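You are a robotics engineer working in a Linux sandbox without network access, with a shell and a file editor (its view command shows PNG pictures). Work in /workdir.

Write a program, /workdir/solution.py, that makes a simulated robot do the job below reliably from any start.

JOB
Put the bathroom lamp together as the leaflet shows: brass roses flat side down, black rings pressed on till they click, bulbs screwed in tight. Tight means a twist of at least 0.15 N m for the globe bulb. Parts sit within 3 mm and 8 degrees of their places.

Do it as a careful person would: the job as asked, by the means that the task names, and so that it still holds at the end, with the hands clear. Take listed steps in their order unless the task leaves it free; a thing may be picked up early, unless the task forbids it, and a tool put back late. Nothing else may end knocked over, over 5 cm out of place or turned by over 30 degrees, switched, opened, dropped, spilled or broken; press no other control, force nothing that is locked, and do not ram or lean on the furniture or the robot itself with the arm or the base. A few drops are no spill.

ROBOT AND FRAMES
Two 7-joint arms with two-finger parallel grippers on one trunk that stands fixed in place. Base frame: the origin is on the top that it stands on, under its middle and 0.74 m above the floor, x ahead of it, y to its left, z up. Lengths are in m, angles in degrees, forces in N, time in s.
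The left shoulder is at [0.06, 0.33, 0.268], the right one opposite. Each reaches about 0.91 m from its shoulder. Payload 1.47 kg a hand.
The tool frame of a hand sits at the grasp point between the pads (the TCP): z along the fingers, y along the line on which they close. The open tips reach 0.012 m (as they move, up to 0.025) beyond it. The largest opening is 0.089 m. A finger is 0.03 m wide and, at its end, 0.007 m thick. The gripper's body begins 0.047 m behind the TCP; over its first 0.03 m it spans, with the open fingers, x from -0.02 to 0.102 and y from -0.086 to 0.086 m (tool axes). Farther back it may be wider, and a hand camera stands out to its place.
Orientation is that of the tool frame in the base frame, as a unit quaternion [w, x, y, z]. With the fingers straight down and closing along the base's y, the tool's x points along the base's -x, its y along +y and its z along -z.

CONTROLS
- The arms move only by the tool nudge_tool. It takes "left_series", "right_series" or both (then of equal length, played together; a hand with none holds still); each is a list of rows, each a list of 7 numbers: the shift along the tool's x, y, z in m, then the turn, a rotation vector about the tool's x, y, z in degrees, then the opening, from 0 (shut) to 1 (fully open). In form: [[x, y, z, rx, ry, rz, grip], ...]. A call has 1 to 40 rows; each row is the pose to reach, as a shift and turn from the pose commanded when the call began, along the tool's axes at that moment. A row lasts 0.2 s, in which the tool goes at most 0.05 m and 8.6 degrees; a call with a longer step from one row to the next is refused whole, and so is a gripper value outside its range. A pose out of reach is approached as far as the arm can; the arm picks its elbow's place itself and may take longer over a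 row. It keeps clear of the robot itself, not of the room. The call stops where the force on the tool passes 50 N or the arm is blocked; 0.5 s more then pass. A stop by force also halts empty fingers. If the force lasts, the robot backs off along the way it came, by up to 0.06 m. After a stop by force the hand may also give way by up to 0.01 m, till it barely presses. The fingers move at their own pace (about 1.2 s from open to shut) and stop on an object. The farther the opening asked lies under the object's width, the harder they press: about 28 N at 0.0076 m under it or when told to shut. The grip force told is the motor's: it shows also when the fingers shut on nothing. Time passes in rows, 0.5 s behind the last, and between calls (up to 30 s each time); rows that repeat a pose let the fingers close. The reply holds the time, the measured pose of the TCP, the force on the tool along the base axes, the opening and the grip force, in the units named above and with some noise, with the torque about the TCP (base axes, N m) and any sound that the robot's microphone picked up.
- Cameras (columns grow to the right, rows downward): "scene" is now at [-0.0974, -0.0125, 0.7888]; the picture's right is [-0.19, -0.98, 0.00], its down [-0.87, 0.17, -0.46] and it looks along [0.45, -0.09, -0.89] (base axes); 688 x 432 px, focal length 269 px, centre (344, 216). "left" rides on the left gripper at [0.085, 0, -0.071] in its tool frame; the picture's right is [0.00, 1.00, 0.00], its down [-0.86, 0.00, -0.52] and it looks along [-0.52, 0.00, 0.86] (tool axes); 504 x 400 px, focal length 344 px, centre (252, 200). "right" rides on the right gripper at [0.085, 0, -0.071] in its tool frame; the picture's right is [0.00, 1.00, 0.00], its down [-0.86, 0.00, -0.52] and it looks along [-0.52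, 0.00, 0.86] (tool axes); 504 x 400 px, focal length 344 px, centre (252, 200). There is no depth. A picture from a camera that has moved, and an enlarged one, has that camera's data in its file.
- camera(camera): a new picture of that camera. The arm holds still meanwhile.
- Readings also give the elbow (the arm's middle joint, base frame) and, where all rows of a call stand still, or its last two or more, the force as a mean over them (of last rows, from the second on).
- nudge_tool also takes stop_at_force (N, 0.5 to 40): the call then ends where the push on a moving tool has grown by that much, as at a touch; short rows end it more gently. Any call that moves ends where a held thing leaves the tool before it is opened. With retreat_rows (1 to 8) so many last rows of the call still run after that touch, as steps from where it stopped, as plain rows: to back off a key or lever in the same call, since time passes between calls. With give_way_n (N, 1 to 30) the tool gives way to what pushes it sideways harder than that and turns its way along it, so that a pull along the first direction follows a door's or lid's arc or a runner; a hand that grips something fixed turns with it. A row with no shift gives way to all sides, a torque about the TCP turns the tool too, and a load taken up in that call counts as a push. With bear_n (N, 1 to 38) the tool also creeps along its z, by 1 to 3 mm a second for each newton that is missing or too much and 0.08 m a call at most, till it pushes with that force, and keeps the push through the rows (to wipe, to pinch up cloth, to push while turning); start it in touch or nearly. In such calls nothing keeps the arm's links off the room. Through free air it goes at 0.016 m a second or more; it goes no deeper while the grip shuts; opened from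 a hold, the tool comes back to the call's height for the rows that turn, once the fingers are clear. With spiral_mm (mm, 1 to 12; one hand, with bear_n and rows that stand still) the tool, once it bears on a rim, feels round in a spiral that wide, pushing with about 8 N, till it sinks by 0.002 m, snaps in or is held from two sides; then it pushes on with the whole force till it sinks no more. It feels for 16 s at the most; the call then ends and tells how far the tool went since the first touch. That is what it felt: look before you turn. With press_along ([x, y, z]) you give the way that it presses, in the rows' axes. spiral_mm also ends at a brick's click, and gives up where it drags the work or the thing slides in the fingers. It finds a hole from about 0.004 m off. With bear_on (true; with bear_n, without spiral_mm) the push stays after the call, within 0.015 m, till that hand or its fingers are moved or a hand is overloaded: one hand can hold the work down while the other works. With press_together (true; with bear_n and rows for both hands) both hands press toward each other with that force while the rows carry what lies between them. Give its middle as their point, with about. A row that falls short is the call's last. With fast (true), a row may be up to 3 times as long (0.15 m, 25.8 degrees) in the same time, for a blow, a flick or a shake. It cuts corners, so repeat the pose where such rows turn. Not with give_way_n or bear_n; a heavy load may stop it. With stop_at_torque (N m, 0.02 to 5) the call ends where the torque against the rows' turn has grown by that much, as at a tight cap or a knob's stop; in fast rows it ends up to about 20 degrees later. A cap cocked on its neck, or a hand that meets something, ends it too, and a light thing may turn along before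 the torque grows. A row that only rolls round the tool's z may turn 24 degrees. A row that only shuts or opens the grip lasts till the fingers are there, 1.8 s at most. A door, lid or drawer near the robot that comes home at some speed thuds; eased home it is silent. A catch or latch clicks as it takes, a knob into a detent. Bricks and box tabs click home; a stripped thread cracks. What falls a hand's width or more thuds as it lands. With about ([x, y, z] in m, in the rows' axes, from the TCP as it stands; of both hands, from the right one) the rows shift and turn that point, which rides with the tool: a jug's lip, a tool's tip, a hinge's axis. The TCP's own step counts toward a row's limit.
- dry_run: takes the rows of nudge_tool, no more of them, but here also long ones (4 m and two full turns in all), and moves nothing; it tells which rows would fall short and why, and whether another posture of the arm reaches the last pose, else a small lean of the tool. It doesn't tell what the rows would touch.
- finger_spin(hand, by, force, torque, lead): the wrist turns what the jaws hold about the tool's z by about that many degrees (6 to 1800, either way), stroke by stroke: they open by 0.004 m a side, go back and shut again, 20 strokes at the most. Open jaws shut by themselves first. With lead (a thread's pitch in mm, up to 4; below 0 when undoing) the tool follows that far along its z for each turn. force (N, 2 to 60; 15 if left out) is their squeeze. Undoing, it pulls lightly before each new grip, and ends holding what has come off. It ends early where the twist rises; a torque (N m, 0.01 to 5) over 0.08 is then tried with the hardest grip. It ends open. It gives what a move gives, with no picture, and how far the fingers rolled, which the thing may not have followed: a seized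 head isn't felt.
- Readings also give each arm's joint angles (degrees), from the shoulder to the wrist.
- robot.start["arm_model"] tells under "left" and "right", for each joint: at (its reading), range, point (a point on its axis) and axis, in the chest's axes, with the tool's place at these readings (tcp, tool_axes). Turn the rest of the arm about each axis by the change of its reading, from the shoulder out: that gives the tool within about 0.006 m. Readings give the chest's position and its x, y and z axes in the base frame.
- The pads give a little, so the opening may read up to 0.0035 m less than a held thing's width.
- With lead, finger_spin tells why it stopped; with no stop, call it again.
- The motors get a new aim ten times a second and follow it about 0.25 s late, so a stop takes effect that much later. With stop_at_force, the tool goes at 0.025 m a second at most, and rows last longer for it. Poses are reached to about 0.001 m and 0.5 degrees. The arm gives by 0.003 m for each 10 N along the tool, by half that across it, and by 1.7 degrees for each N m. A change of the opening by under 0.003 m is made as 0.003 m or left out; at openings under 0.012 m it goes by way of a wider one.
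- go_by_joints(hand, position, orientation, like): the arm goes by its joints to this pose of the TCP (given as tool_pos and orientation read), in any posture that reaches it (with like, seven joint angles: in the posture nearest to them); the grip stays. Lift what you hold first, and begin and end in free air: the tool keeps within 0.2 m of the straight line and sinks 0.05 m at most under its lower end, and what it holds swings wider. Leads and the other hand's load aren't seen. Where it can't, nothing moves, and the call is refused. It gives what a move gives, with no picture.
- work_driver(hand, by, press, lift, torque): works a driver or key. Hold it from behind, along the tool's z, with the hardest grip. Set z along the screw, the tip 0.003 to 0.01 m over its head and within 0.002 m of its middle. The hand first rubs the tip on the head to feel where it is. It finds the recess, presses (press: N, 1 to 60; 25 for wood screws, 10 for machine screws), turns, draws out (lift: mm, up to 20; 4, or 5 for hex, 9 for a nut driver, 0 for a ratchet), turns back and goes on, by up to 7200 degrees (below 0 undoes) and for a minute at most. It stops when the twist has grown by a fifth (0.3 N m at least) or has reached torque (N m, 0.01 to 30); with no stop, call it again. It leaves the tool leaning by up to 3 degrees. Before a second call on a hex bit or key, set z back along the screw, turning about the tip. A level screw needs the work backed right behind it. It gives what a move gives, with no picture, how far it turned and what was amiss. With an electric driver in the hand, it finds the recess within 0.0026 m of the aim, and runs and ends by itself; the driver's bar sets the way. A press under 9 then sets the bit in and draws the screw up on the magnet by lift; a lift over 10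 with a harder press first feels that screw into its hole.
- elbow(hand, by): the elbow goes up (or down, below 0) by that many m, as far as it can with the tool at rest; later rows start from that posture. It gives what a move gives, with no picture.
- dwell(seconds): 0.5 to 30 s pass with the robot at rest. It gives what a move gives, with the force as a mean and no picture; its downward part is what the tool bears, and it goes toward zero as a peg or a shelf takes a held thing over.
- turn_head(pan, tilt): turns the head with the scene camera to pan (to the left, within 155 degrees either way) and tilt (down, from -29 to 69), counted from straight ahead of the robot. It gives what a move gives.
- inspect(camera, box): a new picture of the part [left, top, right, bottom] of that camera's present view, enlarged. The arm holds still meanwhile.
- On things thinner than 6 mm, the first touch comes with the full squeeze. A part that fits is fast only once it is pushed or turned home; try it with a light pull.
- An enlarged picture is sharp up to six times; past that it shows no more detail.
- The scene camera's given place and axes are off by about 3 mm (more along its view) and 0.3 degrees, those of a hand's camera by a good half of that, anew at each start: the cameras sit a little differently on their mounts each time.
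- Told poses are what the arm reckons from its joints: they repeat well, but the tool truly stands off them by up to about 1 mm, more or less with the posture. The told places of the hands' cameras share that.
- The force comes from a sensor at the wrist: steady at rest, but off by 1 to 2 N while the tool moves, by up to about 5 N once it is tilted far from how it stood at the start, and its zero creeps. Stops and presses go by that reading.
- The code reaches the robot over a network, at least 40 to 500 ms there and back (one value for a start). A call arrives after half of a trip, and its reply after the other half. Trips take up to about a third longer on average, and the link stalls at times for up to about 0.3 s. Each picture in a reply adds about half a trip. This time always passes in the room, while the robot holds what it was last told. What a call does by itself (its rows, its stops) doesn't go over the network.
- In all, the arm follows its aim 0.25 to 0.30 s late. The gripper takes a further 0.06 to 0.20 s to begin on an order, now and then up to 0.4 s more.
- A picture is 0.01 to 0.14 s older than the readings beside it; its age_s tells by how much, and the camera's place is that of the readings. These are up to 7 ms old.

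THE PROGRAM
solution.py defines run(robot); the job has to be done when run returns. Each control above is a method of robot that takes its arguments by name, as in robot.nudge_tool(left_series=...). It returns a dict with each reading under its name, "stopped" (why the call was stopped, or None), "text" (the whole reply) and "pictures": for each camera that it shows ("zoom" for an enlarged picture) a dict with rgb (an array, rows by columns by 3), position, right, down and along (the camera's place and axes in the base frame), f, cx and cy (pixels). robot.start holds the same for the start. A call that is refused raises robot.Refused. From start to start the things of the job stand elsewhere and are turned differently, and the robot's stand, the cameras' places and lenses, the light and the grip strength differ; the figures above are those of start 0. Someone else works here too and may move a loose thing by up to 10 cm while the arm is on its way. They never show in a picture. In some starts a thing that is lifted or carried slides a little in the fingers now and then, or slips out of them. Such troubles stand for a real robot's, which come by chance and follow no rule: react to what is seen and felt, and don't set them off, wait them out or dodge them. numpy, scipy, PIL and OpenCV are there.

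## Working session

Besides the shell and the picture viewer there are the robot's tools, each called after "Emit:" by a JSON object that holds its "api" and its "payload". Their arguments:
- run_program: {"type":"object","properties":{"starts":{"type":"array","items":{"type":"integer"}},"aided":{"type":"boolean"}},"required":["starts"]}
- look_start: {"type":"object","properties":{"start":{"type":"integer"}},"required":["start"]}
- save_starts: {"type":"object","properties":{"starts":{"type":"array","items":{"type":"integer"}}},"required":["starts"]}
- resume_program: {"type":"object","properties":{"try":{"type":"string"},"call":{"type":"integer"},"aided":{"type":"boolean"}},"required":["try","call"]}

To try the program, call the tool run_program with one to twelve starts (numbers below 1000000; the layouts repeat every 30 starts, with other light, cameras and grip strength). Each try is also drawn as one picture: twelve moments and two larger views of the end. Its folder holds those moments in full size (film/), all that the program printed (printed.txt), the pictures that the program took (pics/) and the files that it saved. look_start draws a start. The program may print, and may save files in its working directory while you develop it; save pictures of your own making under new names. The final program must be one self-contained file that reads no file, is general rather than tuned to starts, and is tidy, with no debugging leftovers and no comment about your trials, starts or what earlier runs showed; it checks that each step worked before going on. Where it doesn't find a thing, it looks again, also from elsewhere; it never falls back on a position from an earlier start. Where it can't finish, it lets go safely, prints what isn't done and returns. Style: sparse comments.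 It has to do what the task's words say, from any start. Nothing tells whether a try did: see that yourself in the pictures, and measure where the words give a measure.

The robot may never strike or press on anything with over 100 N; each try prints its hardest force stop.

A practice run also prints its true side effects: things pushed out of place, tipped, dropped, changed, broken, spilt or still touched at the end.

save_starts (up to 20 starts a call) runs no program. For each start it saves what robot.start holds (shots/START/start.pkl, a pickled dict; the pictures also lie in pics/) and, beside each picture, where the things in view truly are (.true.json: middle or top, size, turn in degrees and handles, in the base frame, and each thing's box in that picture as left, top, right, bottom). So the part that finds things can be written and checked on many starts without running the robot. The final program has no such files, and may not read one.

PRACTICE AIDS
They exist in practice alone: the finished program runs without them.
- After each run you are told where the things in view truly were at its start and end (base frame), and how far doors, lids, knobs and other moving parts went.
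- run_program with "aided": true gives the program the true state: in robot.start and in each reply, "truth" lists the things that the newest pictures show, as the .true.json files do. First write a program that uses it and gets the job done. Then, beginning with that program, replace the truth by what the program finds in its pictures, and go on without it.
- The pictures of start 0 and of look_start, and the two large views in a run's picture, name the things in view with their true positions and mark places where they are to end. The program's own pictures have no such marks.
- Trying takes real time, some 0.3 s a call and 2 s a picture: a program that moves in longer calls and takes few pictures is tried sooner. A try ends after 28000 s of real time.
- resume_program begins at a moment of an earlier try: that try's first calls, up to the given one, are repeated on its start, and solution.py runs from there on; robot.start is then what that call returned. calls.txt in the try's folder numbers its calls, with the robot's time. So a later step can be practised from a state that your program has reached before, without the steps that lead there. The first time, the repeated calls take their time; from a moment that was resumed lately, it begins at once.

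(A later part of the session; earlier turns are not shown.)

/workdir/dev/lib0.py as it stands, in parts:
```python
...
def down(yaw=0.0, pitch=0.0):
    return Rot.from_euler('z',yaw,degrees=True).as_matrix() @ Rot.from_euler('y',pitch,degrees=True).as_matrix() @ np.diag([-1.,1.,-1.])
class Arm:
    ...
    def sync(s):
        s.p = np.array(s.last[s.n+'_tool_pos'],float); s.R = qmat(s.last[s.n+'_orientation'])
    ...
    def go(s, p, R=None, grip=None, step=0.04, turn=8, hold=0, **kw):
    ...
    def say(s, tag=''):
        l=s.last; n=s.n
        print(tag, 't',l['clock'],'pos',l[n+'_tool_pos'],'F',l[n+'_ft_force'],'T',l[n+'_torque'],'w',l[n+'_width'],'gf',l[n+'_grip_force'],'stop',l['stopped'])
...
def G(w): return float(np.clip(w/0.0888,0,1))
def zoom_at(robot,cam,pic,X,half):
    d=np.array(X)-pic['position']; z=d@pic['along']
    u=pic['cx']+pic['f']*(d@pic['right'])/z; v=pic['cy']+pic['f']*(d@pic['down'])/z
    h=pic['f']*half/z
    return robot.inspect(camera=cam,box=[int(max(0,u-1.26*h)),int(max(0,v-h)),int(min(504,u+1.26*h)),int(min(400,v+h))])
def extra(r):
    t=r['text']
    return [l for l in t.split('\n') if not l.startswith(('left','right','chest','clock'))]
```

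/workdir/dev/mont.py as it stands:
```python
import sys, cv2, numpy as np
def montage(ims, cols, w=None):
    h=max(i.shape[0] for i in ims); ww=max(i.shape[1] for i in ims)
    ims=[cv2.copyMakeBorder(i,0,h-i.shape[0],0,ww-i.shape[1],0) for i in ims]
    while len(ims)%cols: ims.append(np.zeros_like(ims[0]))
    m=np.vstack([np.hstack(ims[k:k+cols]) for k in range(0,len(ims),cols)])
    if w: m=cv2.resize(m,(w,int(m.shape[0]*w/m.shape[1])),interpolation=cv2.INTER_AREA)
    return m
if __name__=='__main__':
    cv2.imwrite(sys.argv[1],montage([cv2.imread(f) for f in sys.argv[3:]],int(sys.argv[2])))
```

Emit:
{"api": "run_program", "payload": {"starts": [17], "aided": true}}

```text
start 17: the program ran to its end; ended at 84 s after 69 calls; force stops 0; side effects: ml bulb is still touched; picture: runs/007_start17/film.png
truly, at the start (base frame, m): lamp bar middle [0.39, -0.04, 0.035], turned -81.0 degrees; lamp rose middle [0.293, 0.285, 0.012], turned -93.0 degrees; fluted sleeve middle [0.297, 0.37, 0.018], turned -93.0 degrees; lamp rose middle [0.381, 0.281, 0.012], turned -93.0 degrees; fluted sleeve middle [0.385, 0.366, 0.018], turned -93.0 degrees; lamp rose middle [0.469, 0.277, 0.012], turned -93.0 degrees; fluted sleeve middle [0.473, 0.362, 0.018], turned -93.0 degrees; locking ring middle [0.309, -0.318, 0.01], turned -89.0 degrees; globe bulb middle [0.311, -0.403, 0.045], turned -89.0 degrees; locking ring middle [0.397, -0.316, 0.01], turned -89.0 degrees; globe bulb middle [0.399, -0.401, 0.045], turned -89.0 degrees; locking ring middle [0.485, -0.314, 0.01], turned -89.0 degrees; globe bulb middle [0.487, -0.399, 0.045], turned -89.0 degrees; bathroom lamp leaflet middle [0.61, -0.02, 0.133], turned -92.0 degrees; blue bulb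 tray middle [0.398, -0.361, 0.011], turned -89.0 degrees; blue sleeve tray middle [0.383, 0.321, 0.006], turned -93.0 degrees
truly, at the end (base frame, m): lamp bar middle [0.39, -0.04, 0.035], turned -81.0 degrees; lamp rose middle [0.293, 0.285, 0.012], turned -93.0 degrees; fluted sleeve middle [0.297, 0.37, 0.018], turned -93.0 degrees; lamp rose middle [0.39, -0.04, 0.031], turned -92.0 degrees; fluted sleeve middle [0.39, -0.04, 0.05], turned -91.0 degrees; locking ring middle [0.309, -0.319, 0.01], turned -89.0 degrees; globe bulb middle [0.311, -0.403, 0.045], turned -89.0 degrees; locking ring middle [0.39, -0.04, 0.069], turned -90.0 degrees; globe bulb middle [0.39, -0.04, 0.099], turned -89.0 degrees; locking ring middle [0.485, -0.314, 0.01], turned -89.0 degrees; globe bulb middle [0.487, -0.399, 0.045], turned -89.0 degrees; bathroom lamp leaflet middle [0.61, -0.02, 0.133], turned -92.0 degrees; blue sleeve tray middle [0.383, 0.321, 0.006], turned -93.0 degrees; blue bulb tray middle [0.398, -0.361, 0.011], turned -89.0 degrees
.8, -2.7, 12.4] T [-0.05, 0.05, -0.01] w 0.0397 gf 21.6 stop None
[] [([0.39, -0.039, 0.07], 0, [0.065, 0.075])]
push t 59.0 pos [0.3927, -0.0395, 0.0935] F [0.0, -4.7, 17.6] T [-0.08, 0.08, 0.0] w 0.0397 gf 21.5 stop None
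[] [([0.39, -0.039, 0.07], 0, [0.065, 0.075])]
push t 60.0 pos [0.3927, -0.0394, 0.0935] F [0.6, -5.4, 20.0] T [-0.09, 0.11, 0.0] w 0.0397 gf 21.8 stop None
[] [([0.39, -0.039, 0.07], 0, [0.065, 0.075])]
push t 61.0 pos [0.3929, -0.0394, 0.0933] F [-1.3, -7.4, 25.2] T [-0.09, 0.11, 0.0] w 0.0397 gf 21.7 stop None
[] [([0.39, -0.039, 0.07], 0, [0.065, 0.075])]
push t 62.0 pos [0.393, -0.0393, 0.0932] F [-2.5, -8.4, 28.6] T [-0.15, 0.14, 0.01] w 0.0397 gf 22.3 stop None
[] [([0.391, -0.039, 0.07], 0, [0.065, 0.075])]
push t 63.0 pos [0.3925, -0.0399, 0.0876] F [0.9, -5.2, 17.8] T [-0.18, 0.02, 0.05] w 0.0397 gf 21.9 stop None
['heard: snap'] [([0.39, -0.04, 0.069], 0, [0.064, 0.074])]
push t 64.0 pos [0.3925, -0.0399, 0.0876] F [0.5, -5.4, 20.2] T [-0.15, 0.03, 0.05] w 0.0397 gf 21.3 stop None
[] [([0.39, -0.04, 0.069], 0, [0.064, 0.074])]
push t 65.0 pos [0.3925, -0.0397, 0.0847] F [1.0, -4.2, 17.9] T [-0.1, 0.0, 0.03] w 0.0397 gf 21.8 stop None
[] [([0.39, -0.04, 0.069], 0, [0.064, 0.074])]
[{'name': 'locking ring', 'centre': [0.309, -0.319, 0.01], 'size': [0.04, 0.04, 0.01], 'yaw': -89.0, 'tilt': 0, 'foot_top_z': [0.005, 0.016]}, {'name': 'locking ring', 'centre': [0.39, -0.04, 0.069], 'size': [0.04, 0.04, 0.01], 'yaw': -90.0, 'tilt': 0, 'foot_top_z': [0.064, 0.074]}, {'name': 'locking ring', 'centre': [0.485, -0.314, 0.01], 'size': [0.04, 0.04, 0.01], 'yaw': -89.0, 'tilt': 0, 'foot_top_z': [0.005, 0.016]}]
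at t 74.9 pos [0.4, -0.4001, 0.0713] F [0.4, 0.0, 0.1] T [0.0, 0.06, -0.01] w 0.0649 gf 0.1 stop None
shut t 76.1 pos [0.4001, -0.4003, 0.0715] F [-0.2, -0.3, 0.2] T [-0.02, -0.04, -0.01] w 0.0443 gf 17.7 stop None
up t 78.0 pos [0.3999, -0.4003, 0.1015] F [-0.1, -0.1, -0.3] T [0.03, -0.02, 0.0] w 0.0443 gf 17.7 stop None
over t 81.5 pos [0.3909, -0.0397, 0.1559] F [-0.2, -0.4, -0.3] T [0.07, -0.04, 0.0] w 0.0443 gf 17.4 stop None
down t 84.2 pos [0.3918, -0.0399, 0.125] F [2.7, 1.2, -0.9] T [-0.01, 0.02, -0.02] w 0.0443 gf 17.6 stop stopped in row 10 (right hand): the force on the tool changed by as much as was asked; the commanded pose now lies on the row's line, as far along as the tool got
[{'name': 'globe bulb', 'centre': [0.39, -0.04, 0.099], 'size': [0.045, 0.045, 0.08], 'yaw': -89.0, 'tilt': 0, 'foot_top_z': [0.059, 0.139]}]
```

```bash
cd /workdir; head -42 runs/007_start17/printed.txt | cut -c1-160; python3 dev/mont.py dev/a.png 4 $(ls runs/007_start17/pics/*.png | grep -v 000_ | tail -16); python3 -c "
import cv2; m=cv2.imread('dev/a.png'); cv2.imwrite('dev/a.png',cv2.resize(m,None,fx=.75,fy=.75,interpolation=cv2.INTER_AREA))"
```

```text
at t 5.8 pos [0.3814, 0.281, 0.029] F [0.0, 0.1, 0.3] T [-0.01, -0.02, 0.0] w 0.068 gf 0.1 stop None
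shut t 7.6 pos [0.3811, 0.281, 0.0289] F [-0.1, 0.1, 0.3] T [-0.01, -0.01, 0.01] w 0.0527 gf 27.5 stop None
over t 11.0 pos [0.3892, -0.0399, 0.1032] F [0.2, 0.7, -0.3] T [-0.12, 0.0, -0.01] w 0.0527 gf 27.5 stop None
down t 13.8 pos [0.3899, -0.0392, 0.0487] F [-0.1, 0.0, -0.2] T [0.01, -0.05, 0.0] w 0.0527 gf 27.0 stop None
[]
open t 15.0 pos [0.3899, -0.0391, 0.0485] F [-0.1, 0.2, 0.0] T [-0.03, -0.02, 0.01] w 0.0636 gf 0.1 stop None
[]
[{'name': 'lamp rose', 'centre': [0.39, -0.04, 0.031], 'size': [0.052, 0.052, 0.013], 'yaw': -92.0, 'tilt': 0, 'foot_top_z': [0.024, 0.037]}] [{'name': 'lamp ba
at t 21.2 pos [0.3854, 0.3651, 0.0383] F [0.1, 0.0, -0.1] T [0.0, 0.0, 0.0] w 0.0536 gf 0.2 stop None
shut t 23.9 pos [0.3853, 0.3659, 0.0381] F [0.1, 0.3, 0.0] T [-0.02, -0.01, 0.0] w 0.038 gf 21.6 stop None
over t 28.4 pos [0.39, -0.0384, 0.1128] F [0.0, 0.0, -0.2] T [0.0, -0.01, -0.01] w 0.038 gf 21.8 stop None
down t 31.6 pos [0.3903, -0.0387, 0.0713] F [2.0, -0.2, -0.6] T [-0.06, -0.07, 0.01] w 0.038 gf 21.8 stop None
[]
open t 32.8 pos [0.3892, -0.0393, 0.0713] F [0.2, 0.3, -0.1] T [-0.05, 0.02, 0.0] w 0.05 gf 0.2 stop None
[]
[{'name': 'fluted sleeve', 'centre': [0.39, -0.04, 0.05], 'size': [0.038, 0.038, 0.026], 'yaw': -91.0, 'tilt': 0, 'foot_top_z': [0.037, 0.063]}] [{'name': 'lamp
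at t 43.8 pos [0.3981, -0.3158, 0.0318] F [0.0, 0.7, 3.1] T [-0.25, 0.0, -0.01] w 0.054 gf 1.2 stop None
shut t 45.5 pos [0.3992, -0.3158, 0.034] F [1.2, 1.3, 9.1] T [-0.13, 0.0, 0.02] w 0.0397 gf 21.6 stop None
over t 49.0 pos [0.3904, -0.0402, 0.1154] F [0.3, -0.1, -0.9] T [0.03, 0.02, 0.0] w 0.0397 gf 21.6 stop None
down t 50.9 pos [0.3901, -0.0405, 0.0985] F [0.1, -0.1, 0.0] T [0.02, 0.01, -0.01] w 0.0397 gf 21.4 stop stopped in row 6 (right hand): the force on the tool ch
push t 52.0 pos [0.3904, -0.0402, 0.0975] F [0.8, -0.2, 1.0] T [0.01, 0.01, -0.01] w 0.0397 gf 21.8 stop None
[] [([0.388, -0.04, 0.074], 1, [0.068, 0.08])]
push t 53.0 pos [0.391, -0.04, 0.0962] F [2.6, -0.1, 1.5] T [0.02, -0.07, -0.01] w 0.0397 gf 21.7 stop None
[] [([0.389, -0.04, 0.073], 2, [0.067, 0.078])]
push t 54.1 pos [0.3912, -0.04, 0.0957] F [2.8, -0.4, 3.6] T [0.02, -0.06, -0.01] w 0.0397 gf 21.4 stop None
[] [([0.389, -0.04, 0.072], 2, [0.066, 0.078])]
push t 55.1 pos [0.3921, -0.04, 0.0942] F [4.5, -0.3, 2.4] T [0.1, -0.06, -0.01] w 0.0397 gf 21.8 stop None
[] [([0.39, -0.04, 0.07], 1, [0.065, 0.076])]
push t 56.1 pos [0.3922, -0.0399, 0.094] F [4.0, -1.0, 6.1] T [0.05, 0.04, -0.01] w 0.0397 gf 21.4 stop None
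[] [([0.39, -0.04, 0.07], 1, [0.064, 0.076])]
push t 57.0 pos [0.3923, -0.0397, 0.0939] F [3.1, -1.7, 9.3] T [-0.02, 0.08, -0.01] w 0.0397 gf 21.6 stop None
[] [([0.39, -0.04, 0.07], 1, [0.065, 0.076])]
push t 58.0 pos [0.3924, -0.0395, 0.0938] F [1.8, -2.7, 12.4] T [-0.05, 0.05, -0.01] w 0.0397 gf 21.6 stop None
[] [([0.39, -0.039, 0.07], 0, [0.065, 0.075])]
push t 59.0 pos [0.3927, -0.0395, 0.0935] F [0.0, -4.7, 17.6] T [-0.08, 0.08, 0.0] w 0.0397 gf 21.5 stop None
[] [([0.39, -0.039, 0.07], 0, [0.065, 0.075])]
push t 60.0 pos [0.3927, -0.0394, 0.0935] F [0.6, -5.4, 20.0] T [-0.09, 0.11, 0.0] w 0.0397 gf 21.8 stop None
[] [([0.39, -0.039, 0.07], 0, [0.065, 0.075])]
push t 61.0 pos [0.3929, -0.0394, 0.0933] F [-1.3, -7.4, 25.2] T [-0.09, 0.11, 0.0] w 0.0397 gf 21.7 stop None
[] [([0.39, -0.039, 0.07], 0, [0.065, 0.075])]
push t 62.0 pos [0.393, -0.0393, 0.0932] F [-2.5, -8.4, 28.6] T [-0.15, 0.14, 0.01] w 0.0397 gf 22.3 stop None
[] [([0.391, -0.039, 0.07], 0, [0.065, 0.075])]
```

View /workdir/dev/a.png

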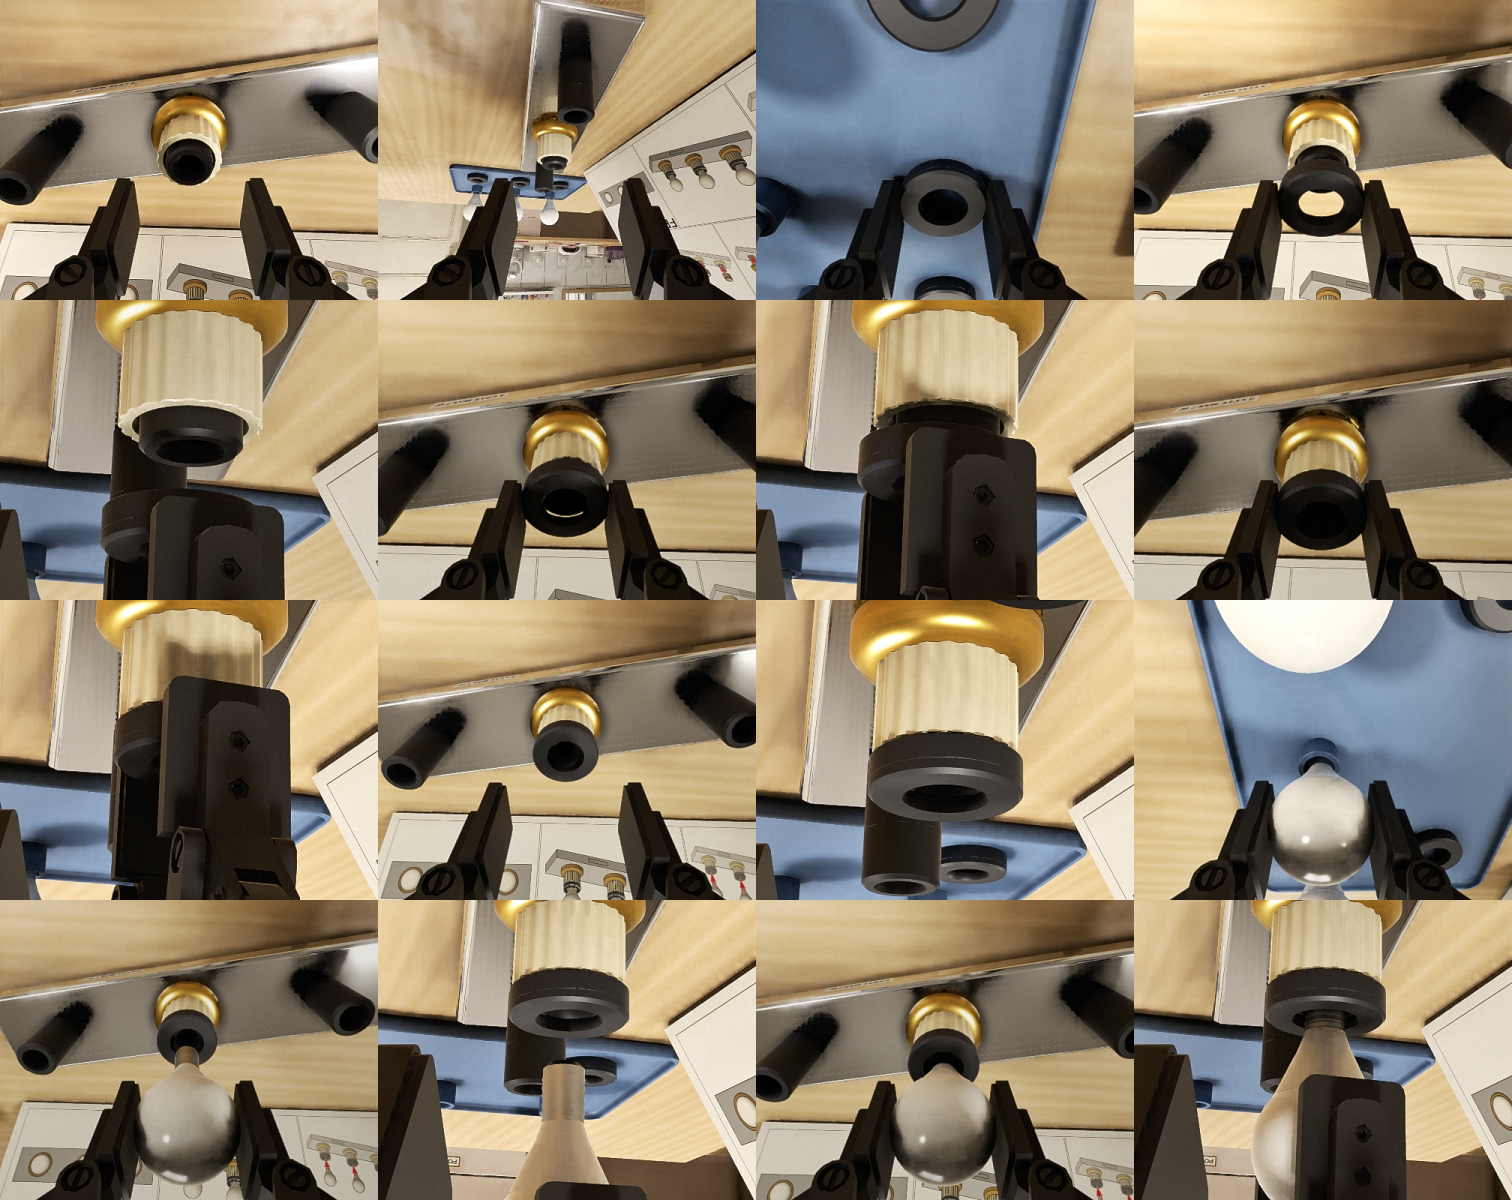

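```bash
cd /workdir; tail -5 runs/007_start17/calls.txt; cat > dev/e5.py <<'E'
def run(robot):
    L=Arm(robot,'left'); R=Arm(robot,'right'); st=robot.start
    R.grip=G(0.041); name='globe bulb'
    S=np.array([0.39,-0.04])
    side=robot.camera(camera='left')['pictures']['left']
    def rep(tag):
        R.say(tag); print('  ',extra(R.last),R.last['right_joint angles'][6],[(t['centre'],t['tilt'],t['yaw'],t['foot_top_z']) for t in R.last['truth'] if t['centre'][2]>0.08 and t['name']==name or t['name']=='lamp bar'])
    R.go(R.p+[-0.001,0,0]); rep('shift')
    R.go(R.p-[0,0,0.02],step=0.003,stop_at_force=5); rep('down')
    R.go(R.p-[0,0,0.001],hold=2); rep('down')
    zoom_at(robot,'left',side,[*S,0.085],0.05)
    for k in range(3):
        R.last=robot.finger_spin(hand='right',by=720,force=15,torque=0.2,lead=2.8); R.sync(); rep('spin')
        zoom_at(robot,'left',side,[*S,0.085],0.05)
        if R.last['stopped']: break
    print(R.last['text'])
E
cat dev/lib0.py dev/e5.py > solution.py
```

```text
65 81.6 s camera
66 81.7 s inspect
67 84.2 s nudge_tool
68 84.3 s camera
69 84.4 s inspect
```

Emit:
{"api": "resume_program", "payload": {"try": "runs/007_start17", "call": 69, "aided": true}}

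```text
start 17: the program ran to its end; ended at 169 s after 9 calls; force stops 0; side effects: none; picture: runs/008_start17/film.png
truly, at the start (base frame, m): lamp bar middle [0.39, -0.04, 0.035], turned -81.0 degrees; lamp rose middle [0.293, 0.285, 0.012], turned -93.0 degrees; fluted sleeve middle [0.297, 0.37, 0.018], turned -93.0 degrees; lamp rose middle [0.381, 0.281, 0.012], turned -93.0 degrees; fluted sleeve middle [0.385, 0.366, 0.018], turned -93.0 degrees; lamp rose middle [0.469, 0.277, 0.012], turned -93.0 degrees; fluted sleeve middle [0.473, 0.362, 0.018], turned -93.0 degrees; locking ring middle [0.309, -0.318, 0.01], turned -89.0 degrees; globe bulb middle [0.311, -0.403, 0.045], turned -89.0 degrees; locking ring middle [0.397, -0.316, 0.01], turned -89.0 degrees; globe bulb middle [0.399, -0.401, 0.045], turned -89.0 degrees; locking ring middle [0.485, -0.314, 0.01], turned -89.0 degrees; globe bulb middle [0.487, -0.399, 0.045], turned -89.0 degrees; bathroom lamp leaflet middle [0.61, -0.02, 0.133], turned -92.0 degrees; blue bulb tray middle [0.398, -0.361, 0.011], turned -89.0 degrees; blue sleeve tray middle [0.383, 0.321, 0.006], turned -93.0 degrees
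truly, at the end (base frame, m): lamp bar middle [0.39, -0.04, 0.035], turned -81.0 degrees; lamp rose middle [0.293, 0.285, 0.012], turned -93.0 degrees; fluted sleeve middle [0.297, 0.37, 0.018], turned -93.0 degrees; lamp rose middle [0.39, -0.04, 0.031], turned -92.0 degrees; fluted sleeve middle [0.39, -0.04, 0.05], turned -91.0 degrees; locking ring middle [0.309, -0.319, 0.01], turned -89.0 degrees; globe bulb middle [0.311, -0.403, 0.045], turned -89.0 degrees; locking ring middle [0.39, -0.04, 0.069], turned -90.0 degrees; globe bulb middle [0.39, -0.04, 0.091], turned -81.0 degrees; locking ring middle [0.485, -0.314, 0.01], turned -89.0 degrees; globe bulb middle [0.487, -0.399, 0.045], turned -89.0 degrees; bathroom lamp leaflet middle [0.61, -0.02, 0.133], turned -92.0 degrees; blue sleeve tray middle [0.383, 0.321, 0.006], turned -93.0 degrees; blue bulb tray middle [0.398, -0.361, 0.011], turned -89.0 degrees
shift t 85.3 pos [0.3913, -0.0401, 0.1255] F [4.0, -0.4, -0.5] T [0.02, -0.05, 0.02] w 0.0443 gf 17.5 stop None
   [] -125.7 [([0.39, -0.04, 0.035], 0, -81.0, [0.0, 0.07]), ([0.39, -0.04, 0.099], 0, -89.0, [0.059, 0.14])]
down t 86.4 pos [0.3918, -0.0401, 0.1254] F [2.5, 0.7, -0.1] T [0.02, 0.02, 0.02] w 0.0443 gf 17.0 stop stopped in row 3 (right hand): the force on the tool changed by as much as was asked; the commanded pose now lies on the row's line, as far along as the tool got
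   ["stopped in row 3 (right hand): the force on the tool changed by as much as was asked; the commanded pose now lies on the row's line, as far along as the tool got"] -125.4 [([0.39, -0.04, 0.035], 0, -81.0, [0.0, 0.07]), ([0.39, -0.04, 0.099], 0, -89.0, [0.059, 0.139])]
down t 87.6 pos [0.3918, -0.04, 0.1254] F [3.9, -0.8, 1.8] T [-0.01, 0.01, 0.02] w 0.0443 gf 17.8 stop None
   [] -125.3 [([0.39, -0.04, 0.035], 0, -81.0, [0.0, 0.07]), ([0.39, -0.04, 0.099], 0, -89.0, [0.059, 0.139])]
spin t 130.5 pos [0.3898, -0.0396, 0.1208] F [0.4, 0.1, 0.0] T [0.01, 0.06, -0.01] w 0.0649 gf 0.1 stop None
   ['fingers rolled: 720.0', 'strokes: 5'] 62.6 [([0.39, -0.04, 0.035], 0, -81.0, [0.0, 0.07]), ([0.39, -0.04, 0.093], 0, -89.0, [0.053, 0.134])]
spin t 168.4 pos [0.3904, -0.04, 0.1193] F [0.4, -0.4, -0.1] T [0.07, 0.07, -0.01] w 0.0651 gf 0.0 stop the twist at the wrist rose to the torque asked for
   ['fingers rolled: 342.0', 'strokes: 5', 'stopped: the twist at the wrist rose to the torque asked for'] 10.9 [([0.39, -0.04, 0.035], 0, -81.0, [0.0, 0.07]), ([0.39, -0.04, 0.091], 0, -81.0, [0.05, 0.131])]
clock: 168.4
left_tool_pos: [0.3503, 0.1203, 0.1602]
left_orientation: [0.247, 0.548, 0.781, -0.173]
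left_ft_force: [-0.1, 0.0, -0.1]
left_mean force: [-0.05, -0.03, 0.0]
left_torque: [-0.01, 0.0, -0.01]
left_width: 0.05
left_grip_force: 0.1
left_joint angles: [91.7, -88.6, -77.4, 161.9, -80.2, 57.5, -175.4]
left_elbow: [0.12, 0.6208, 0.2872]
right_tool_pos: [0.3904, -0.04, 0.1193]
right_orientation: [0.001, 0.847, 0.532, -0.005]
right_ft_force: [0.4, -0.4, -0.1]
right_mean force: [0.22, -0.31, -0.06]
right_torque: [0.07, 0.07, -0.01]
right_width: 0.0651
right_grip_force: 0.0
right_joint angles: [140.1, -39.0, -92.4, 128.6, -46.4, 60.2, 10.9]
right_elbow: [0.2361, -0.4091, 0.4941]
chest position: [0.0, -0.0, 0.268]
chest axes: [[1.0, 0.0, 0.0], [0.0, 1.0, 0.0], [0.0, 0.0, 1.0]]
fingers rolled: 342.0
strokes: 5
stopped: the twist at the wrist rose to the torque asked for
```

```bash
cd /workdir; tail -3 runs/008_start17/calls.txt; cat > dev/e6.py <<'E'
def run(robot):
    L=Arm(robot,'left'); R=Arm(robot,'right'); st=robot.start
    name='globe bulb'
    def rep(tag):
        l=R.last
        print(tag,l['right_tool_pos'],l['right_ft_force'],l['right_torque'],l['right_width'],l['right_grip_force'],extra(l),l['right_joint angles'][6],[(t['centre'],t['tilt'],t['yaw']) for t in l['truth'] if t['centre'][2]>0.08 and t['name']==name or t['name']=='lamp bar'])
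    R.go(R.p+[0,0,-0.003]); rep('free')
    R.go(R.p,grip=0); rep('shut')
    for k in range(24):
        R.last=robot.nudge_tool(right_series=[[0,0,0,0,0,3,0]]*3); rep(3*k+3)
    R.sync()
    R.go(R.p,grip=0.8); rep('open')
    R.go(R.p+[0,0,0.1])
    L.go([0.33,0.17,0.2],down())
    for w in (0.0888,0.06,0.04,0.02,0.0):
        L.go([0.27,0.14,0.04],down(),G(w)); L.go(L.p,hold=1)
        L.go([0.27,0.14,0.0],step=0.002,stop_at_force=3); L.say(w)
        L.go(L.p-[0,0,0.002],hold=2); L.say(w)
        L.go(L.p+[0,0,0.02])
E
cat dev/lib0.py dev/e6.py > solution.py
```

```text
76 130.6 s inspect
77 168.4 s finger_spin
78 168.5 s inspect
```

Emit:
{"api": "resume_program", "payload": {"try": "runs/008_start17", "call": 78, "aided": true}}

```text
start 17: the program ran to its end; ended at 240 s after 54 calls; force stops 0; side effects: none; picture: runs/009_start17/film.png
truly, at the start (base frame, m): lamp bar middle [0.39, -0.04, 0.035], turned -81.0 degrees; lamp rose middle [0.293, 0.285, 0.012], turned -93.0 degrees; fluted sleeve middle [0.297, 0.37, 0.018], turned -93.0 degrees; lamp rose middle [0.381, 0.281, 0.012], turned -93.0 degrees; fluted sleeve middle [0.385, 0.366, 0.018], turned -93.0 degrees; lamp rose middle [0.469, 0.277, 0.012], turned -93.0 degrees; fluted sleeve middle [0.473, 0.362, 0.018], turned -93.0 degrees; locking ring middle [0.309, -0.318, 0.01], turned -89.0 degrees; globe bulb middle [0.311, -0.403, 0.045], turned -89.0 degrees; locking ring middle [0.397, -0.316, 0.01], turned -89.0 degrees; globe bulb middle [0.399, -0.401, 0.045], turned -89.0 degrees; locking ring middle [0.485, -0.314, 0.01], turned -89.0 degrees; globe bulb middle [0.487, -0.399, 0.045], turned -89.0 degrees; bathroom lamp leaflet middle [0.61, -0.02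, 0.133], turned -92.0 degrees; blue bulb tray middle [0.398, -0.361, 0.011], turned -89.0 degrees; blue sleeve tray middle [0.383, 0.321, 0.006], turned -93.0 degrees
truly, at the end (base frame, m): lamp bar middle [0.39, -0.04, 0.035], turned -82.0 degrees; lamp rose middle [0.293, 0.285, 0.012], turned -93.0 degrees; fluted sleeve middle [0.297, 0.37, 0.018], turned -93.0 degrees; lamp rose middle [0.389, -0.04, 0.031], turned -92.0 degrees; fluted sleeve middle [0.39, -0.04, 0.05], turned -91.0 degrees; lamp rose middle [0.469, 0.277, 0.012], turned -93.0 degrees; locking ring middle [0.309, -0.319, 0.01], turned -89.0 degrees; globe bulb middle [0.311, -0.403, 0.045], turned -89.0 degrees; locking ring middle [0.39, -0.04, 0.069], turned -90.0 degrees; globe bulb middle [0.39, -0.04, 0.091], turned -89.0 degrees; locking ring middle [0.485, -0.314, 0.01], turned -89.0 degrees; globe bulb middle [0.487, -0.399, 0.045], turned -89.0 degrees; blue sleeve tray middle [0.383, 0.321, 0.006], turned -93.0 degrees; bathroom lamp leaflet middle [0.61, -0.02, 0.133], turned -92.0 degrees; blue bulb tray middle [0.398, -0.361, 0.011], turned -89.0 degrees
4, 0.091], 0, -89.0)]
66 [0.3902, -0.0399, 0.1159] [0.3, 0.0, 0.2] [0.03, 0.02, 0.77] 0.0443 27.3 [] 64.9 [([0.39, -0.04, 0.035], 0, -82.0), ([0.39, -0.04, 0.091], 0, -89.0)]
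69 [0.3907, -0.04, 0.1159] [2.7, 0.2, -0.2] [0.02, 0.01, 0.69] 0.0443 27.9 [] 67.6 [([0.39, -0.04, 0.035], 0, -82.0), ([0.39, -0.04, 0.091], 0, -89.0)]
72 [0.3905, -0.04, 0.1159] [0.5, -1.1, 0.4] [0.09, 0.03, 0.69] 0.0443 27.7 [] 69.9 [([0.39, -0.04, 0.035], 0, -82.0), ([0.39, -0.04, 0.091], 0, -89.0)]
open [0.3905, -0.04, 0.1159] [0.3, -0.2, 0.0] [0.06, 0.05, -0.01] 0.0716 0.1 [] 70.7 [([0.39, -0.04, 0.035], 0, -82.0), ([0.39, -0.04, 0.091], 0, -89.0)]
0.0888 t 211.1 pos [0.2701, 0.14, 0.0123] F [-0.3, 0.4, 0.6] T [0.02, -0.06, 0.0] w 0.0888 gf 0.2 stop stopped in row 16 (left hand): the force on the tool changed by as much as was asked; the commanded pose now lies on the row's line, as far along as the tool got
0.0888 t 212.4 pos [0.2701, 0.1398, 0.0122] F [-1.4, 2.0, 6.7] T [0.06, -0.08, 0.0] w 0.0892 gf 1.0 stop None
0.06 t 218.3 pos [0.2702, 0.1399, 0.021] F [0.0, 0.1, 1.1] T [0.05, -0.06, 0.0] w 0.0601 gf 0.6 stop stopped in row 11 (left hand): the force on the tool changed by as much as was asked; the commanded pose now lies on the row's line, as far along as the tool got
0.06 t 219.5 pos [0.2702, 0.1399, 0.0208] F [-0.8, -0.8, 5.8] T [0.08, -0.05, 0.01] w 0.0605 gf 1.6 stop None
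0.04 t 224.8 pos [0.2705, 0.1406, 0.0241] F [-0.3, 0.4, 0.3] T [-0.02, -0.03, 0.0] w 0.0399 gf 0.0 stop stopped in row 10 (left hand): the force on the tool changed by as much as was asked; the commanded pose now lies on the row's line, as far along as the tool got
0.04 t 226.0 pos [0.2705, 0.1403, 0.0241] F [0.3, 2.5, 6.2] T [0.04, -0.02, 0.02] w 0.0403 gf 1.2 stop None
0.02 t 231.5 pos [0.2696, 0.1394, 0.0253] F [0.2, 0.5, 0.7] T [-0.08, -0.01, -0.01] w 0.0199 gf 0.0 stop stopped in row 9 (left hand): the force on the tool changed by as much as was asked; the commanded pose now lies on the row's line, as far along as the tool got
0.02 t 232.7 pos [0.2695, 0.1395, 0.0253] F [-0.5, 0.1, 6.0] T [0.02, -0.01, -0.01] w 0.0199 gf 0.0 stop None
0.0 t 238.3 pos [0.2698, 0.1408, 0.0243] F [-0.2, 0.4, 1.1] T [0.01, -0.02, 0.01] w 0.0 gf 22.8 stop stopped in row 10 (left hand): the force on the tool changed by as much as was asked; the commanded pose now lies on the row's line, as far along as the tool got
0.0 t 239.5 pos [0.2698, 0.1407, 0.0243] F [-1.5, 2.2, 7.4] T [0.07, -0.03, 0.02] w 0.0 gf 23.0 stop None
```

```bash
cd /workdir; head -26 runs/009_start17/printed.txt | cut -c1-200
```

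```text
free [0.3905, -0.0401, 0.116] [0.7, -0.3, 0.0] [0.05, 0.1, -0.02] 0.0651 0.0 [] 11.0 [([0.39, -0.04, 0.035], 0, -81.0), ([0.39, -0.04, 0.091], 0, -81.0)]
shut [0.3905, -0.0401, 0.1163] [0.4, -0.4, 0.3] [0.06, 0.07, -0.01] 0.0441 27.0 [] 11.0 [([0.39, -0.04, 0.035], 0, -81.0), ([0.39, -0.04, 0.091], 0, -81.0)]
3 [0.3905, -0.0401, 0.1163] [0.5, -0.7, -0.1] [0.09, 0.03, 0.26] 0.0441 27.7 [] 13.2 [([0.39, -0.04, 0.035], 0, -81.0), ([0.39, -0.04, 0.091], 0, -84.0)]
6 [0.3905, -0.0401, 0.1162] [0.4, -0.3, 0.2] [0.04, 0.04, 0.28] 0.0441 27.5 [] 15.5 [([0.39, -0.04, 0.035], 0, -81.0), ([0.39, -0.04, 0.091], 0, -86.0)]
9 [0.3905, -0.0401, 0.1162] [0.7, -0.5, 0.1] [0.07, 0.03, 0.44] 0.0441 26.8 [] 17.8 [([0.39, -0.04, 0.035], 0, -81.0), ([0.39, -0.04, 0.091], 0, -89.0)]
12 [0.3907, -0.0398, 0.1162] [2.2, 0.2, -0.1] [0.06, 0.09, 0.9] 0.0441 28.2 [] 19.8 [([0.39, -0.04, 0.035], 0, -81.0), ([0.39, -0.04, 0.091], 0, -89.0)]
15 [0.3908, -0.0396, 0.1162] [1.7, 0.3, 0.0] [0.04, 0.04, 0.92] 0.0443 27.7 [] 22.4 [([0.39, -0.04, 0.035], 0, -81.0), ([0.39, -0.04, 0.091], 0, -89.0)]
18 [0.3908, -0.0398, 0.1161] [0.4, 2.1, -0.1] [0.1, 0.06, 0.82] 0.0443 28.3 [] 25.0 [([0.39, -0.04, 0.035], 0, -81.0), ([0.39, -0.04, 0.091], 0, -89.0)]
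21 [0.3904, -0.0401, 0.1161] [-0.1, -0.6, 0.4] [0.05, 0.07, 0.81] 0.0443 27.6 [] 27.5 [([0.39, -0.04, 0.035], 0, -81.0), ([0.39, -0.04, 0.091], 0, -89.0)]
24 [0.3905, -0.04, 0.1161] [0.8, 0.0, 0.0] [0.06, 0.06, 0.72] 0.0443 27.6 [] 30.0 [([0.39, -0.04, 0.035], 0, -81.0), ([0.39, -0.04, 0.091], 0, -89.0)]
27 [0.3906, -0.0399, 0.1161] [1.0, -0.2, 0.2] [0.08, 0.04, 0.64] 0.0443 28.5 [] 32.4 [([0.39, -0.04, 0.035], 0, -81.0), ([0.39, -0.04, 0.091], 0, -89.0)]
30 [0.3907, -0.0398, 0.1161] [1.2, -0.1, -0.2] [0.04, 0.05, 0.76] 0.0441 27.6 [] 34.7 [([0.39, -0.04, 0.035], 0, -81.0), ([0.39, -0.04, 0.091], 0, -89.0)]
33 [0.3908, -0.0397, 0.1161] [0.9, -0.8, 0.4] [0.06, 0.03, 0.87] 0.0441 28.0 [] 38.2 [([0.39, -0.04, 0.035], 0, -81.0), ([0.39, -0.04, 0.091], 0, -89.0)]
36 [0.3909, -0.0396, 0.116] [1.7, -0.3, -0.1] [0.05, 0.07, 0.91] 0.0443 28.1 [] 40.3 [([0.39, -0.04, 0.035], 0, -81.0), ([0.39, -0.04, 0.091], 0, -89.0)]
39 [0.391, -0.0396, 0.116] [1.3, -0.4, 0.1] [0.04, 0.04, 0.87] 0.0443 27.7 [] 43.1 [([0.39, -0.04, 0.035], 0, -81.0), ([0.39, -0.04, 0.091], 0, -89.0)]
42 [0.3904, -0.0399, 0.116] [-0.1, -1.4, 1.0] [0.08, 0.04, 0.82] 0.0443 27.8 [] 45.4 [([0.39, -0.04, 0.035], 0, -81.0), ([0.39, -0.04, 0.091], 0, -89.0)]
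45 [0.3905, -0.0398, 0.116] [0.9, 0.1, 0.3] [-0.02, 0.06, 0.72] 0.0443 27.3 [] 48.0 [([0.39, -0.04, 0.035], 0, -81.0), ([0.39, -0.04, 0.091], 0, -89.0)]
48 [0.3905, -0.0398, 0.116] [0.5, -0.6, 0.5] [0.08, 0.05, 0.68] 0.0443 28.0 [] 50.6 [([0.39, -0.04, 0.035], 0, -81.0), ([0.39, -0.04, 0.091], 0, -89.0)]
51 [0.3908, -0.0397, 0.1159] [0.7, -1.3, 0.4] [0.07, 0.05, 0.62] 0.0441 28.0 [] 53.1 [([0.39, -0.04, 0.035], 0, -81.0), ([0.39, -0.04, 0.091], 0, -89.0)]
54 [0.391, -0.0397, 0.1159] [1.7, -1.1, 0.1] [0.1, 0.03, 0.82] 0.0437 27.3 [] 55.2 [([0.39, -0.04, 0.035], 0, -81.0), ([0.39, -0.04, 0.091], 0, -89.0)]
57 [0.3902, -0.0399, 0.1159] [1.2, 0.0, 0.2] [0.02, 0.03, 0.83] 0.0441 27.7 [] 57.7 [([0.39, -0.04, 0.035], 0, -82.0), ([0.39, -0.04, 0.091], 0, -89.0)]
60 [0.3896, -0.0399, 0.116] [-0.2, -1.0, -0.3] [0.07, 0.09, 0.94] 0.0443 28.0 [] 59.9 [([0.39, -0.04, 0.035], 0, -82.0), ([0.39, -0.04, 0.091], 0, -89.0)]
63 [0.3903, -0.0399, 0.1159] [0.3, -0.7, -0.1] [0.06, 0.01, 0.9] 0.0443 28.0 [] 62.5 [([0.39, -0.04, 0.035], 0, -82.0), ([0.39, -0.04, 0.091], 0, -89.0)]
66 [0.3902, -0.0399, 0.1159] [0.3, 0.0, 0.2] [0.03, 0.02, 0.77] 0.0443 27.3 [] 64.9 [([0.39, -0.04, 0.035], 0, -82.0), ([0.39, -0.04, 0.091], 0, -89.0)]
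69 [0.3907, -0.04, 0.1159] [2.7, 0.2, -0.2] [0.02, 0.01, 0.69] 0.0443 27.9 [] 67.6 [([0.39, -0.04, 0.035], 0, -82.0), ([0.39, -0.04, 0.091], 0, -89.0)]
72 [0.3905, -0.04, 0.1159] [0.5, -1.1, 0.4] [0.09, 0.03, 0.69] 0.0443 27.7 [] 69.9 [([0.39, -0.04, 0.035], 0, -82.0), ([0.39, -0.04, 0.091], 0, -89.0)]
```

```bash
cd /workdir; cat > dev/e7.py <<'E'
def run(robot):
    import time
    L=Arm(robot,'left'); R=Arm(robot,'right')
    R.go([0.36,-0.40,0.3],down(-30))
    L.go([0.36,0.33,0.25],down(45))
    def quat(M):
        q=Rot.from_matrix(M).as_quat(); return [float(q[3]),*map(float,q[:3])]
    for phi in (20,35,50,70,90,120,150,180):
        like=[0,-45,0,145,0,80,-180+phi]
        L.last=robot.go_by_joints(hand='left',position=[0.36,0.33,0.2],orientation=quat(down(phi)),like=like); L.sync()
        print('phi',phi,L.last['left_joint angles'],L.last['left_elbow'],L.last['clock'],extra(L.last))
        for lean in (0,15,22,30,38):
            b=lean if phi<=90 else -lean
            s=''
            for r in (0.11,0.125,0.14,0.16,0.18,0.20,0.22):
                rows=[]
                for q in ([0.30,0.33,0.13],[0.06+r,0.33,0.11],[0.06+r,0.33,0.03]):
                    d=L.R.T@(np.array(q)-L.p); rv=Rot.from_matrix(L.R.T@down(phi,b)).as_rotvec(degrees=True)
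                    rows.append([float(v) for v in (*d,*rv,0.7)])
                t=robot.dry_run(left_series=rows)
                x=t.get('left hand would fall short')
                if x is None: s+=f' {r}:OK '+repr(t['text'][:0]); break
                s+=f' {r}:'+x.split('short by ')[1][:5]+('B' if 'body' in x else 'J')
            print('   lean',b,s)
    print(t)
E
cat dev/lib0.py dev/e7.py > solution.py
```

```text
(no output)
```

Emit:
{"api": "run_program", "payload": {"starts": [17]}}

```text
start 17: the program ran to its end; ended at 21 s after 139 calls; force stops 0; side effects: none; picture: runs/010_start17/film.png
truly, at the start (base frame, m): lamp bar middle [0.39, -0.04, 0.035], turned -81.0 degrees; lamp rose middle [0.293, 0.285, 0.012], turned -93.0 degrees; fluted sleeve middle [0.297, 0.37, 0.018], turned -93.0 degrees; lamp rose middle [0.381, 0.281, 0.012], turned -93.0 degrees; fluted sleeve middle [0.385, 0.366, 0.018], turned -93.0 degrees; lamp rose middle [0.469, 0.277, 0.012], turned -93.0 degrees; fluted sleeve middle [0.473, 0.362, 0.018], turned -93.0 degrees; locking ring middle [0.309, -0.318, 0.01], turned -89.0 degrees; globe bulb middle [0.311, -0.403, 0.045], turned -89.0 degrees; locking ring middle [0.397, -0.316, 0.01], turned -89.0 degrees; globe bulb middle [0.399, -0.401, 0.045], turned -89.0 degrees; locking ring middle [0.485, -0.314, 0.01], turned -89.0 degrees; globe bulb middle [0.487, -0.399, 0.045], turned -89.0 degrees; bathroom lamp leaflet middle [0.61, -0.02, 0.133], turned -92.0 degrees; blue bulb tray middle [0.398, -0.361, 0.011], turned -89.0 degrees; blue sleeve tray middle [0.383, 0.321, 0.006], turned -93.0 degrees
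truly, at the end (base frame, m): lamp bar middle [0.39, -0.04, 0.035], turned -81.0 degrees; lamp rose middle [0.293, 0.285, 0.012], turned -93.0 degrees; fluted sleeve middle [0.297, 0.37, 0.018], turned -93.0 degrees; lamp rose middle [0.381, 0.281, 0.012], turned -93.0 degrees; fluted sleeve middle [0.385, 0.366, 0.018], turned -93.0 degrees; lamp rose middle [0.469, 0.277, 0.012], turned -93.0 degrees; fluted sleeve middle [0.473, 0.362, 0.018], turned -93.0 degrees; locking ring middle [0.309, -0.318, 0.01], turned -89.0 degrees; globe bulb middle [0.311, -0.403, 0.045], turned -89.0 degrees; locking ring middle [0.397, -0.316, 0.01], turned -89.0 degrees; globe bulb middle [0.399, -0.401, 0.045], turned -89.0 degrees; locking ring middle [0.485, -0.314, 0.01], turned -89.0 degrees; globe bulb middle [0.487, -0.399, 0.045], turned -89.0 degrees; blue sleeve tray middle [0.383, 0.321, 0.006], turned -93.0 degrees; blue bulb tray middle [0.398, -0.361, 0.011], turned -89.0 degrees; bathroom lamp leaflet middle [0.61, -0.02, 0.133], turned -92.0 degrees
K ''
phi 35 [12.8, -33.2, -11.7, 151.2, -7.3, 61.9, -138.6] [-0.052, 0.3661, 0.5409] 7.1 []
   lean 0  0.11:0.03 B 0.125:0.016B 0.14:0.067J 0.16:0.037J 0.18:OK ''
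   lean 15  0.11:0.017B 0.125:0.066B 0.14:OK ''
   lean 22  0.11:0.01 B 0.125:0.021B 0.14:OK ''
   lean 30  0.11:0.075B 0.125:OK ''
   lean 38  0.11:0.068B 0.125:OK ''
phi 50 [15.0, -33.6, -13.7, 151.2, -8.6, 62.0, -122.2] [-0.0521, 0.373, 0.5398] 9.0 []
   lean 0  0.11:0.019J 0.125:0.005J 0.14:0.068J 0.16:0.036J 0.18:OK ''
   lean 15  0.11:0.011B 0.125:0.07 B 0.14:OK ''
   lean 22  0.11:0.013B 0.125:0.069B 0.14:OK ''
   lean 30  0.11:0.012B 0.125:0.068B 0.14:OK ''
   lean 38  0.11:0.012B 0.125:0.066B 0.14:OK ''
phi 70 [14.9, -33.5, -13.5, 151.1, -8.5, 62.1, -102.4] [-0.0518, 0.372, 0.5399] 11.2 []
   lean 0  0.11:0.037B 0.125:0.022B 0.14:0.007B 0.16:0.038J 0.18:OK ''
   lean 15  0.11:0.027B 0.125:0.012B 0.14:0.055B 0.16:OK ''
   lean 22  0.11:0.022B 0.125:0.007B 0.14:0.032B 0.16:OK ''
   lean 30  0.11:0.019B 0.125:0.005B 0.14:OK ''
   lean 38  0.11:0.019B 0.125:0.004B 0.14:OK ''
phi 90 [16.8, -33.8, -15.3, 151.1, -9.7, 62.2, -81.3] [-0.052, 0.378, 0.5399] 13.4 []
   lean 0  0.11:0.048B 0.125:0.03 B 0.14:0.016B 0.16:0.037J 0.18:OK ''
   lean 15  0.11:0.045B 0.125:0.029B 0.14:0.014B 0.16:0.024B 0.18:OK ''
   lean 22  0.11:0.042B 0.125:0.027B 0.14:0.013B 0.16:0.013B 0.18:OK ''
   lean 30  0.11:0.04 B 0.125:0.026B 0.14:0.012B 0.16:0.01 B 0.18:OK ''
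   lean 38  0.11:0.038B 0.125:0.024B 0.14:0.01 B 0.16:OK ''
phi 120 [17.3, -33.8, -15.8, 151.1, -10.0, 62.3, -50.9] [-0.0509, 0.3801, 0.54] 16.2 []
   lean 0  0.11:0.026B 0.125:0.011B 0.14:0.07 J 0.16:0.038J 0.18:OK ''
   lean -15  0.11:0.015B 0.125:0.074B 0.14:OK ''
   lean -22  0.11:0.015B 0.125:0.073B 0.14:OK ''
   lean -30  0.11:0.016B 0.125:0.08 B 0.14:OK ''
   lean -38  0.11:0.016B 0.125:0.073B 0.14:OK ''
phi 150 [17.4, -33.9, -15.9, 151.1, -10.1, 62.2, -21.0] [-0.0509, 0.38, 0.5389] 18.6 []
   lean 0  0.11:0.019J 0.125:0.006J 0.14:0.069J 0.16:0.037J 0.18:OK ''
   lean -15  0.11:0.07 B 0.125:OK ''
   lean -22  0.11:0.069B 0.125:OK ''
   lean -30  0.11:0.066B 0.125:OK ''
   lean -38  0.11:0.065B 0.125:OK ''
phi 180 [17.5, -33.7, -15.8, 151.0, -10.0, 62.2, 9.2] [-0.0511, 0.3801, 0.54] 20.7 []
   lean 0  0.11:0.02 J 0.125:0.006J 0.14:0.07 J 0.16:0.038J 0.18:OK ''
   lean -15  0.11:OK ''
   lean -22  0.11:OK ''
   lean -30  0.11:OK ''
   lean -38  0.11:OK ''
{'stopped': None, 'text': 'every row is in reach', 'every row is in reach': '', 'pictures': {}}
```

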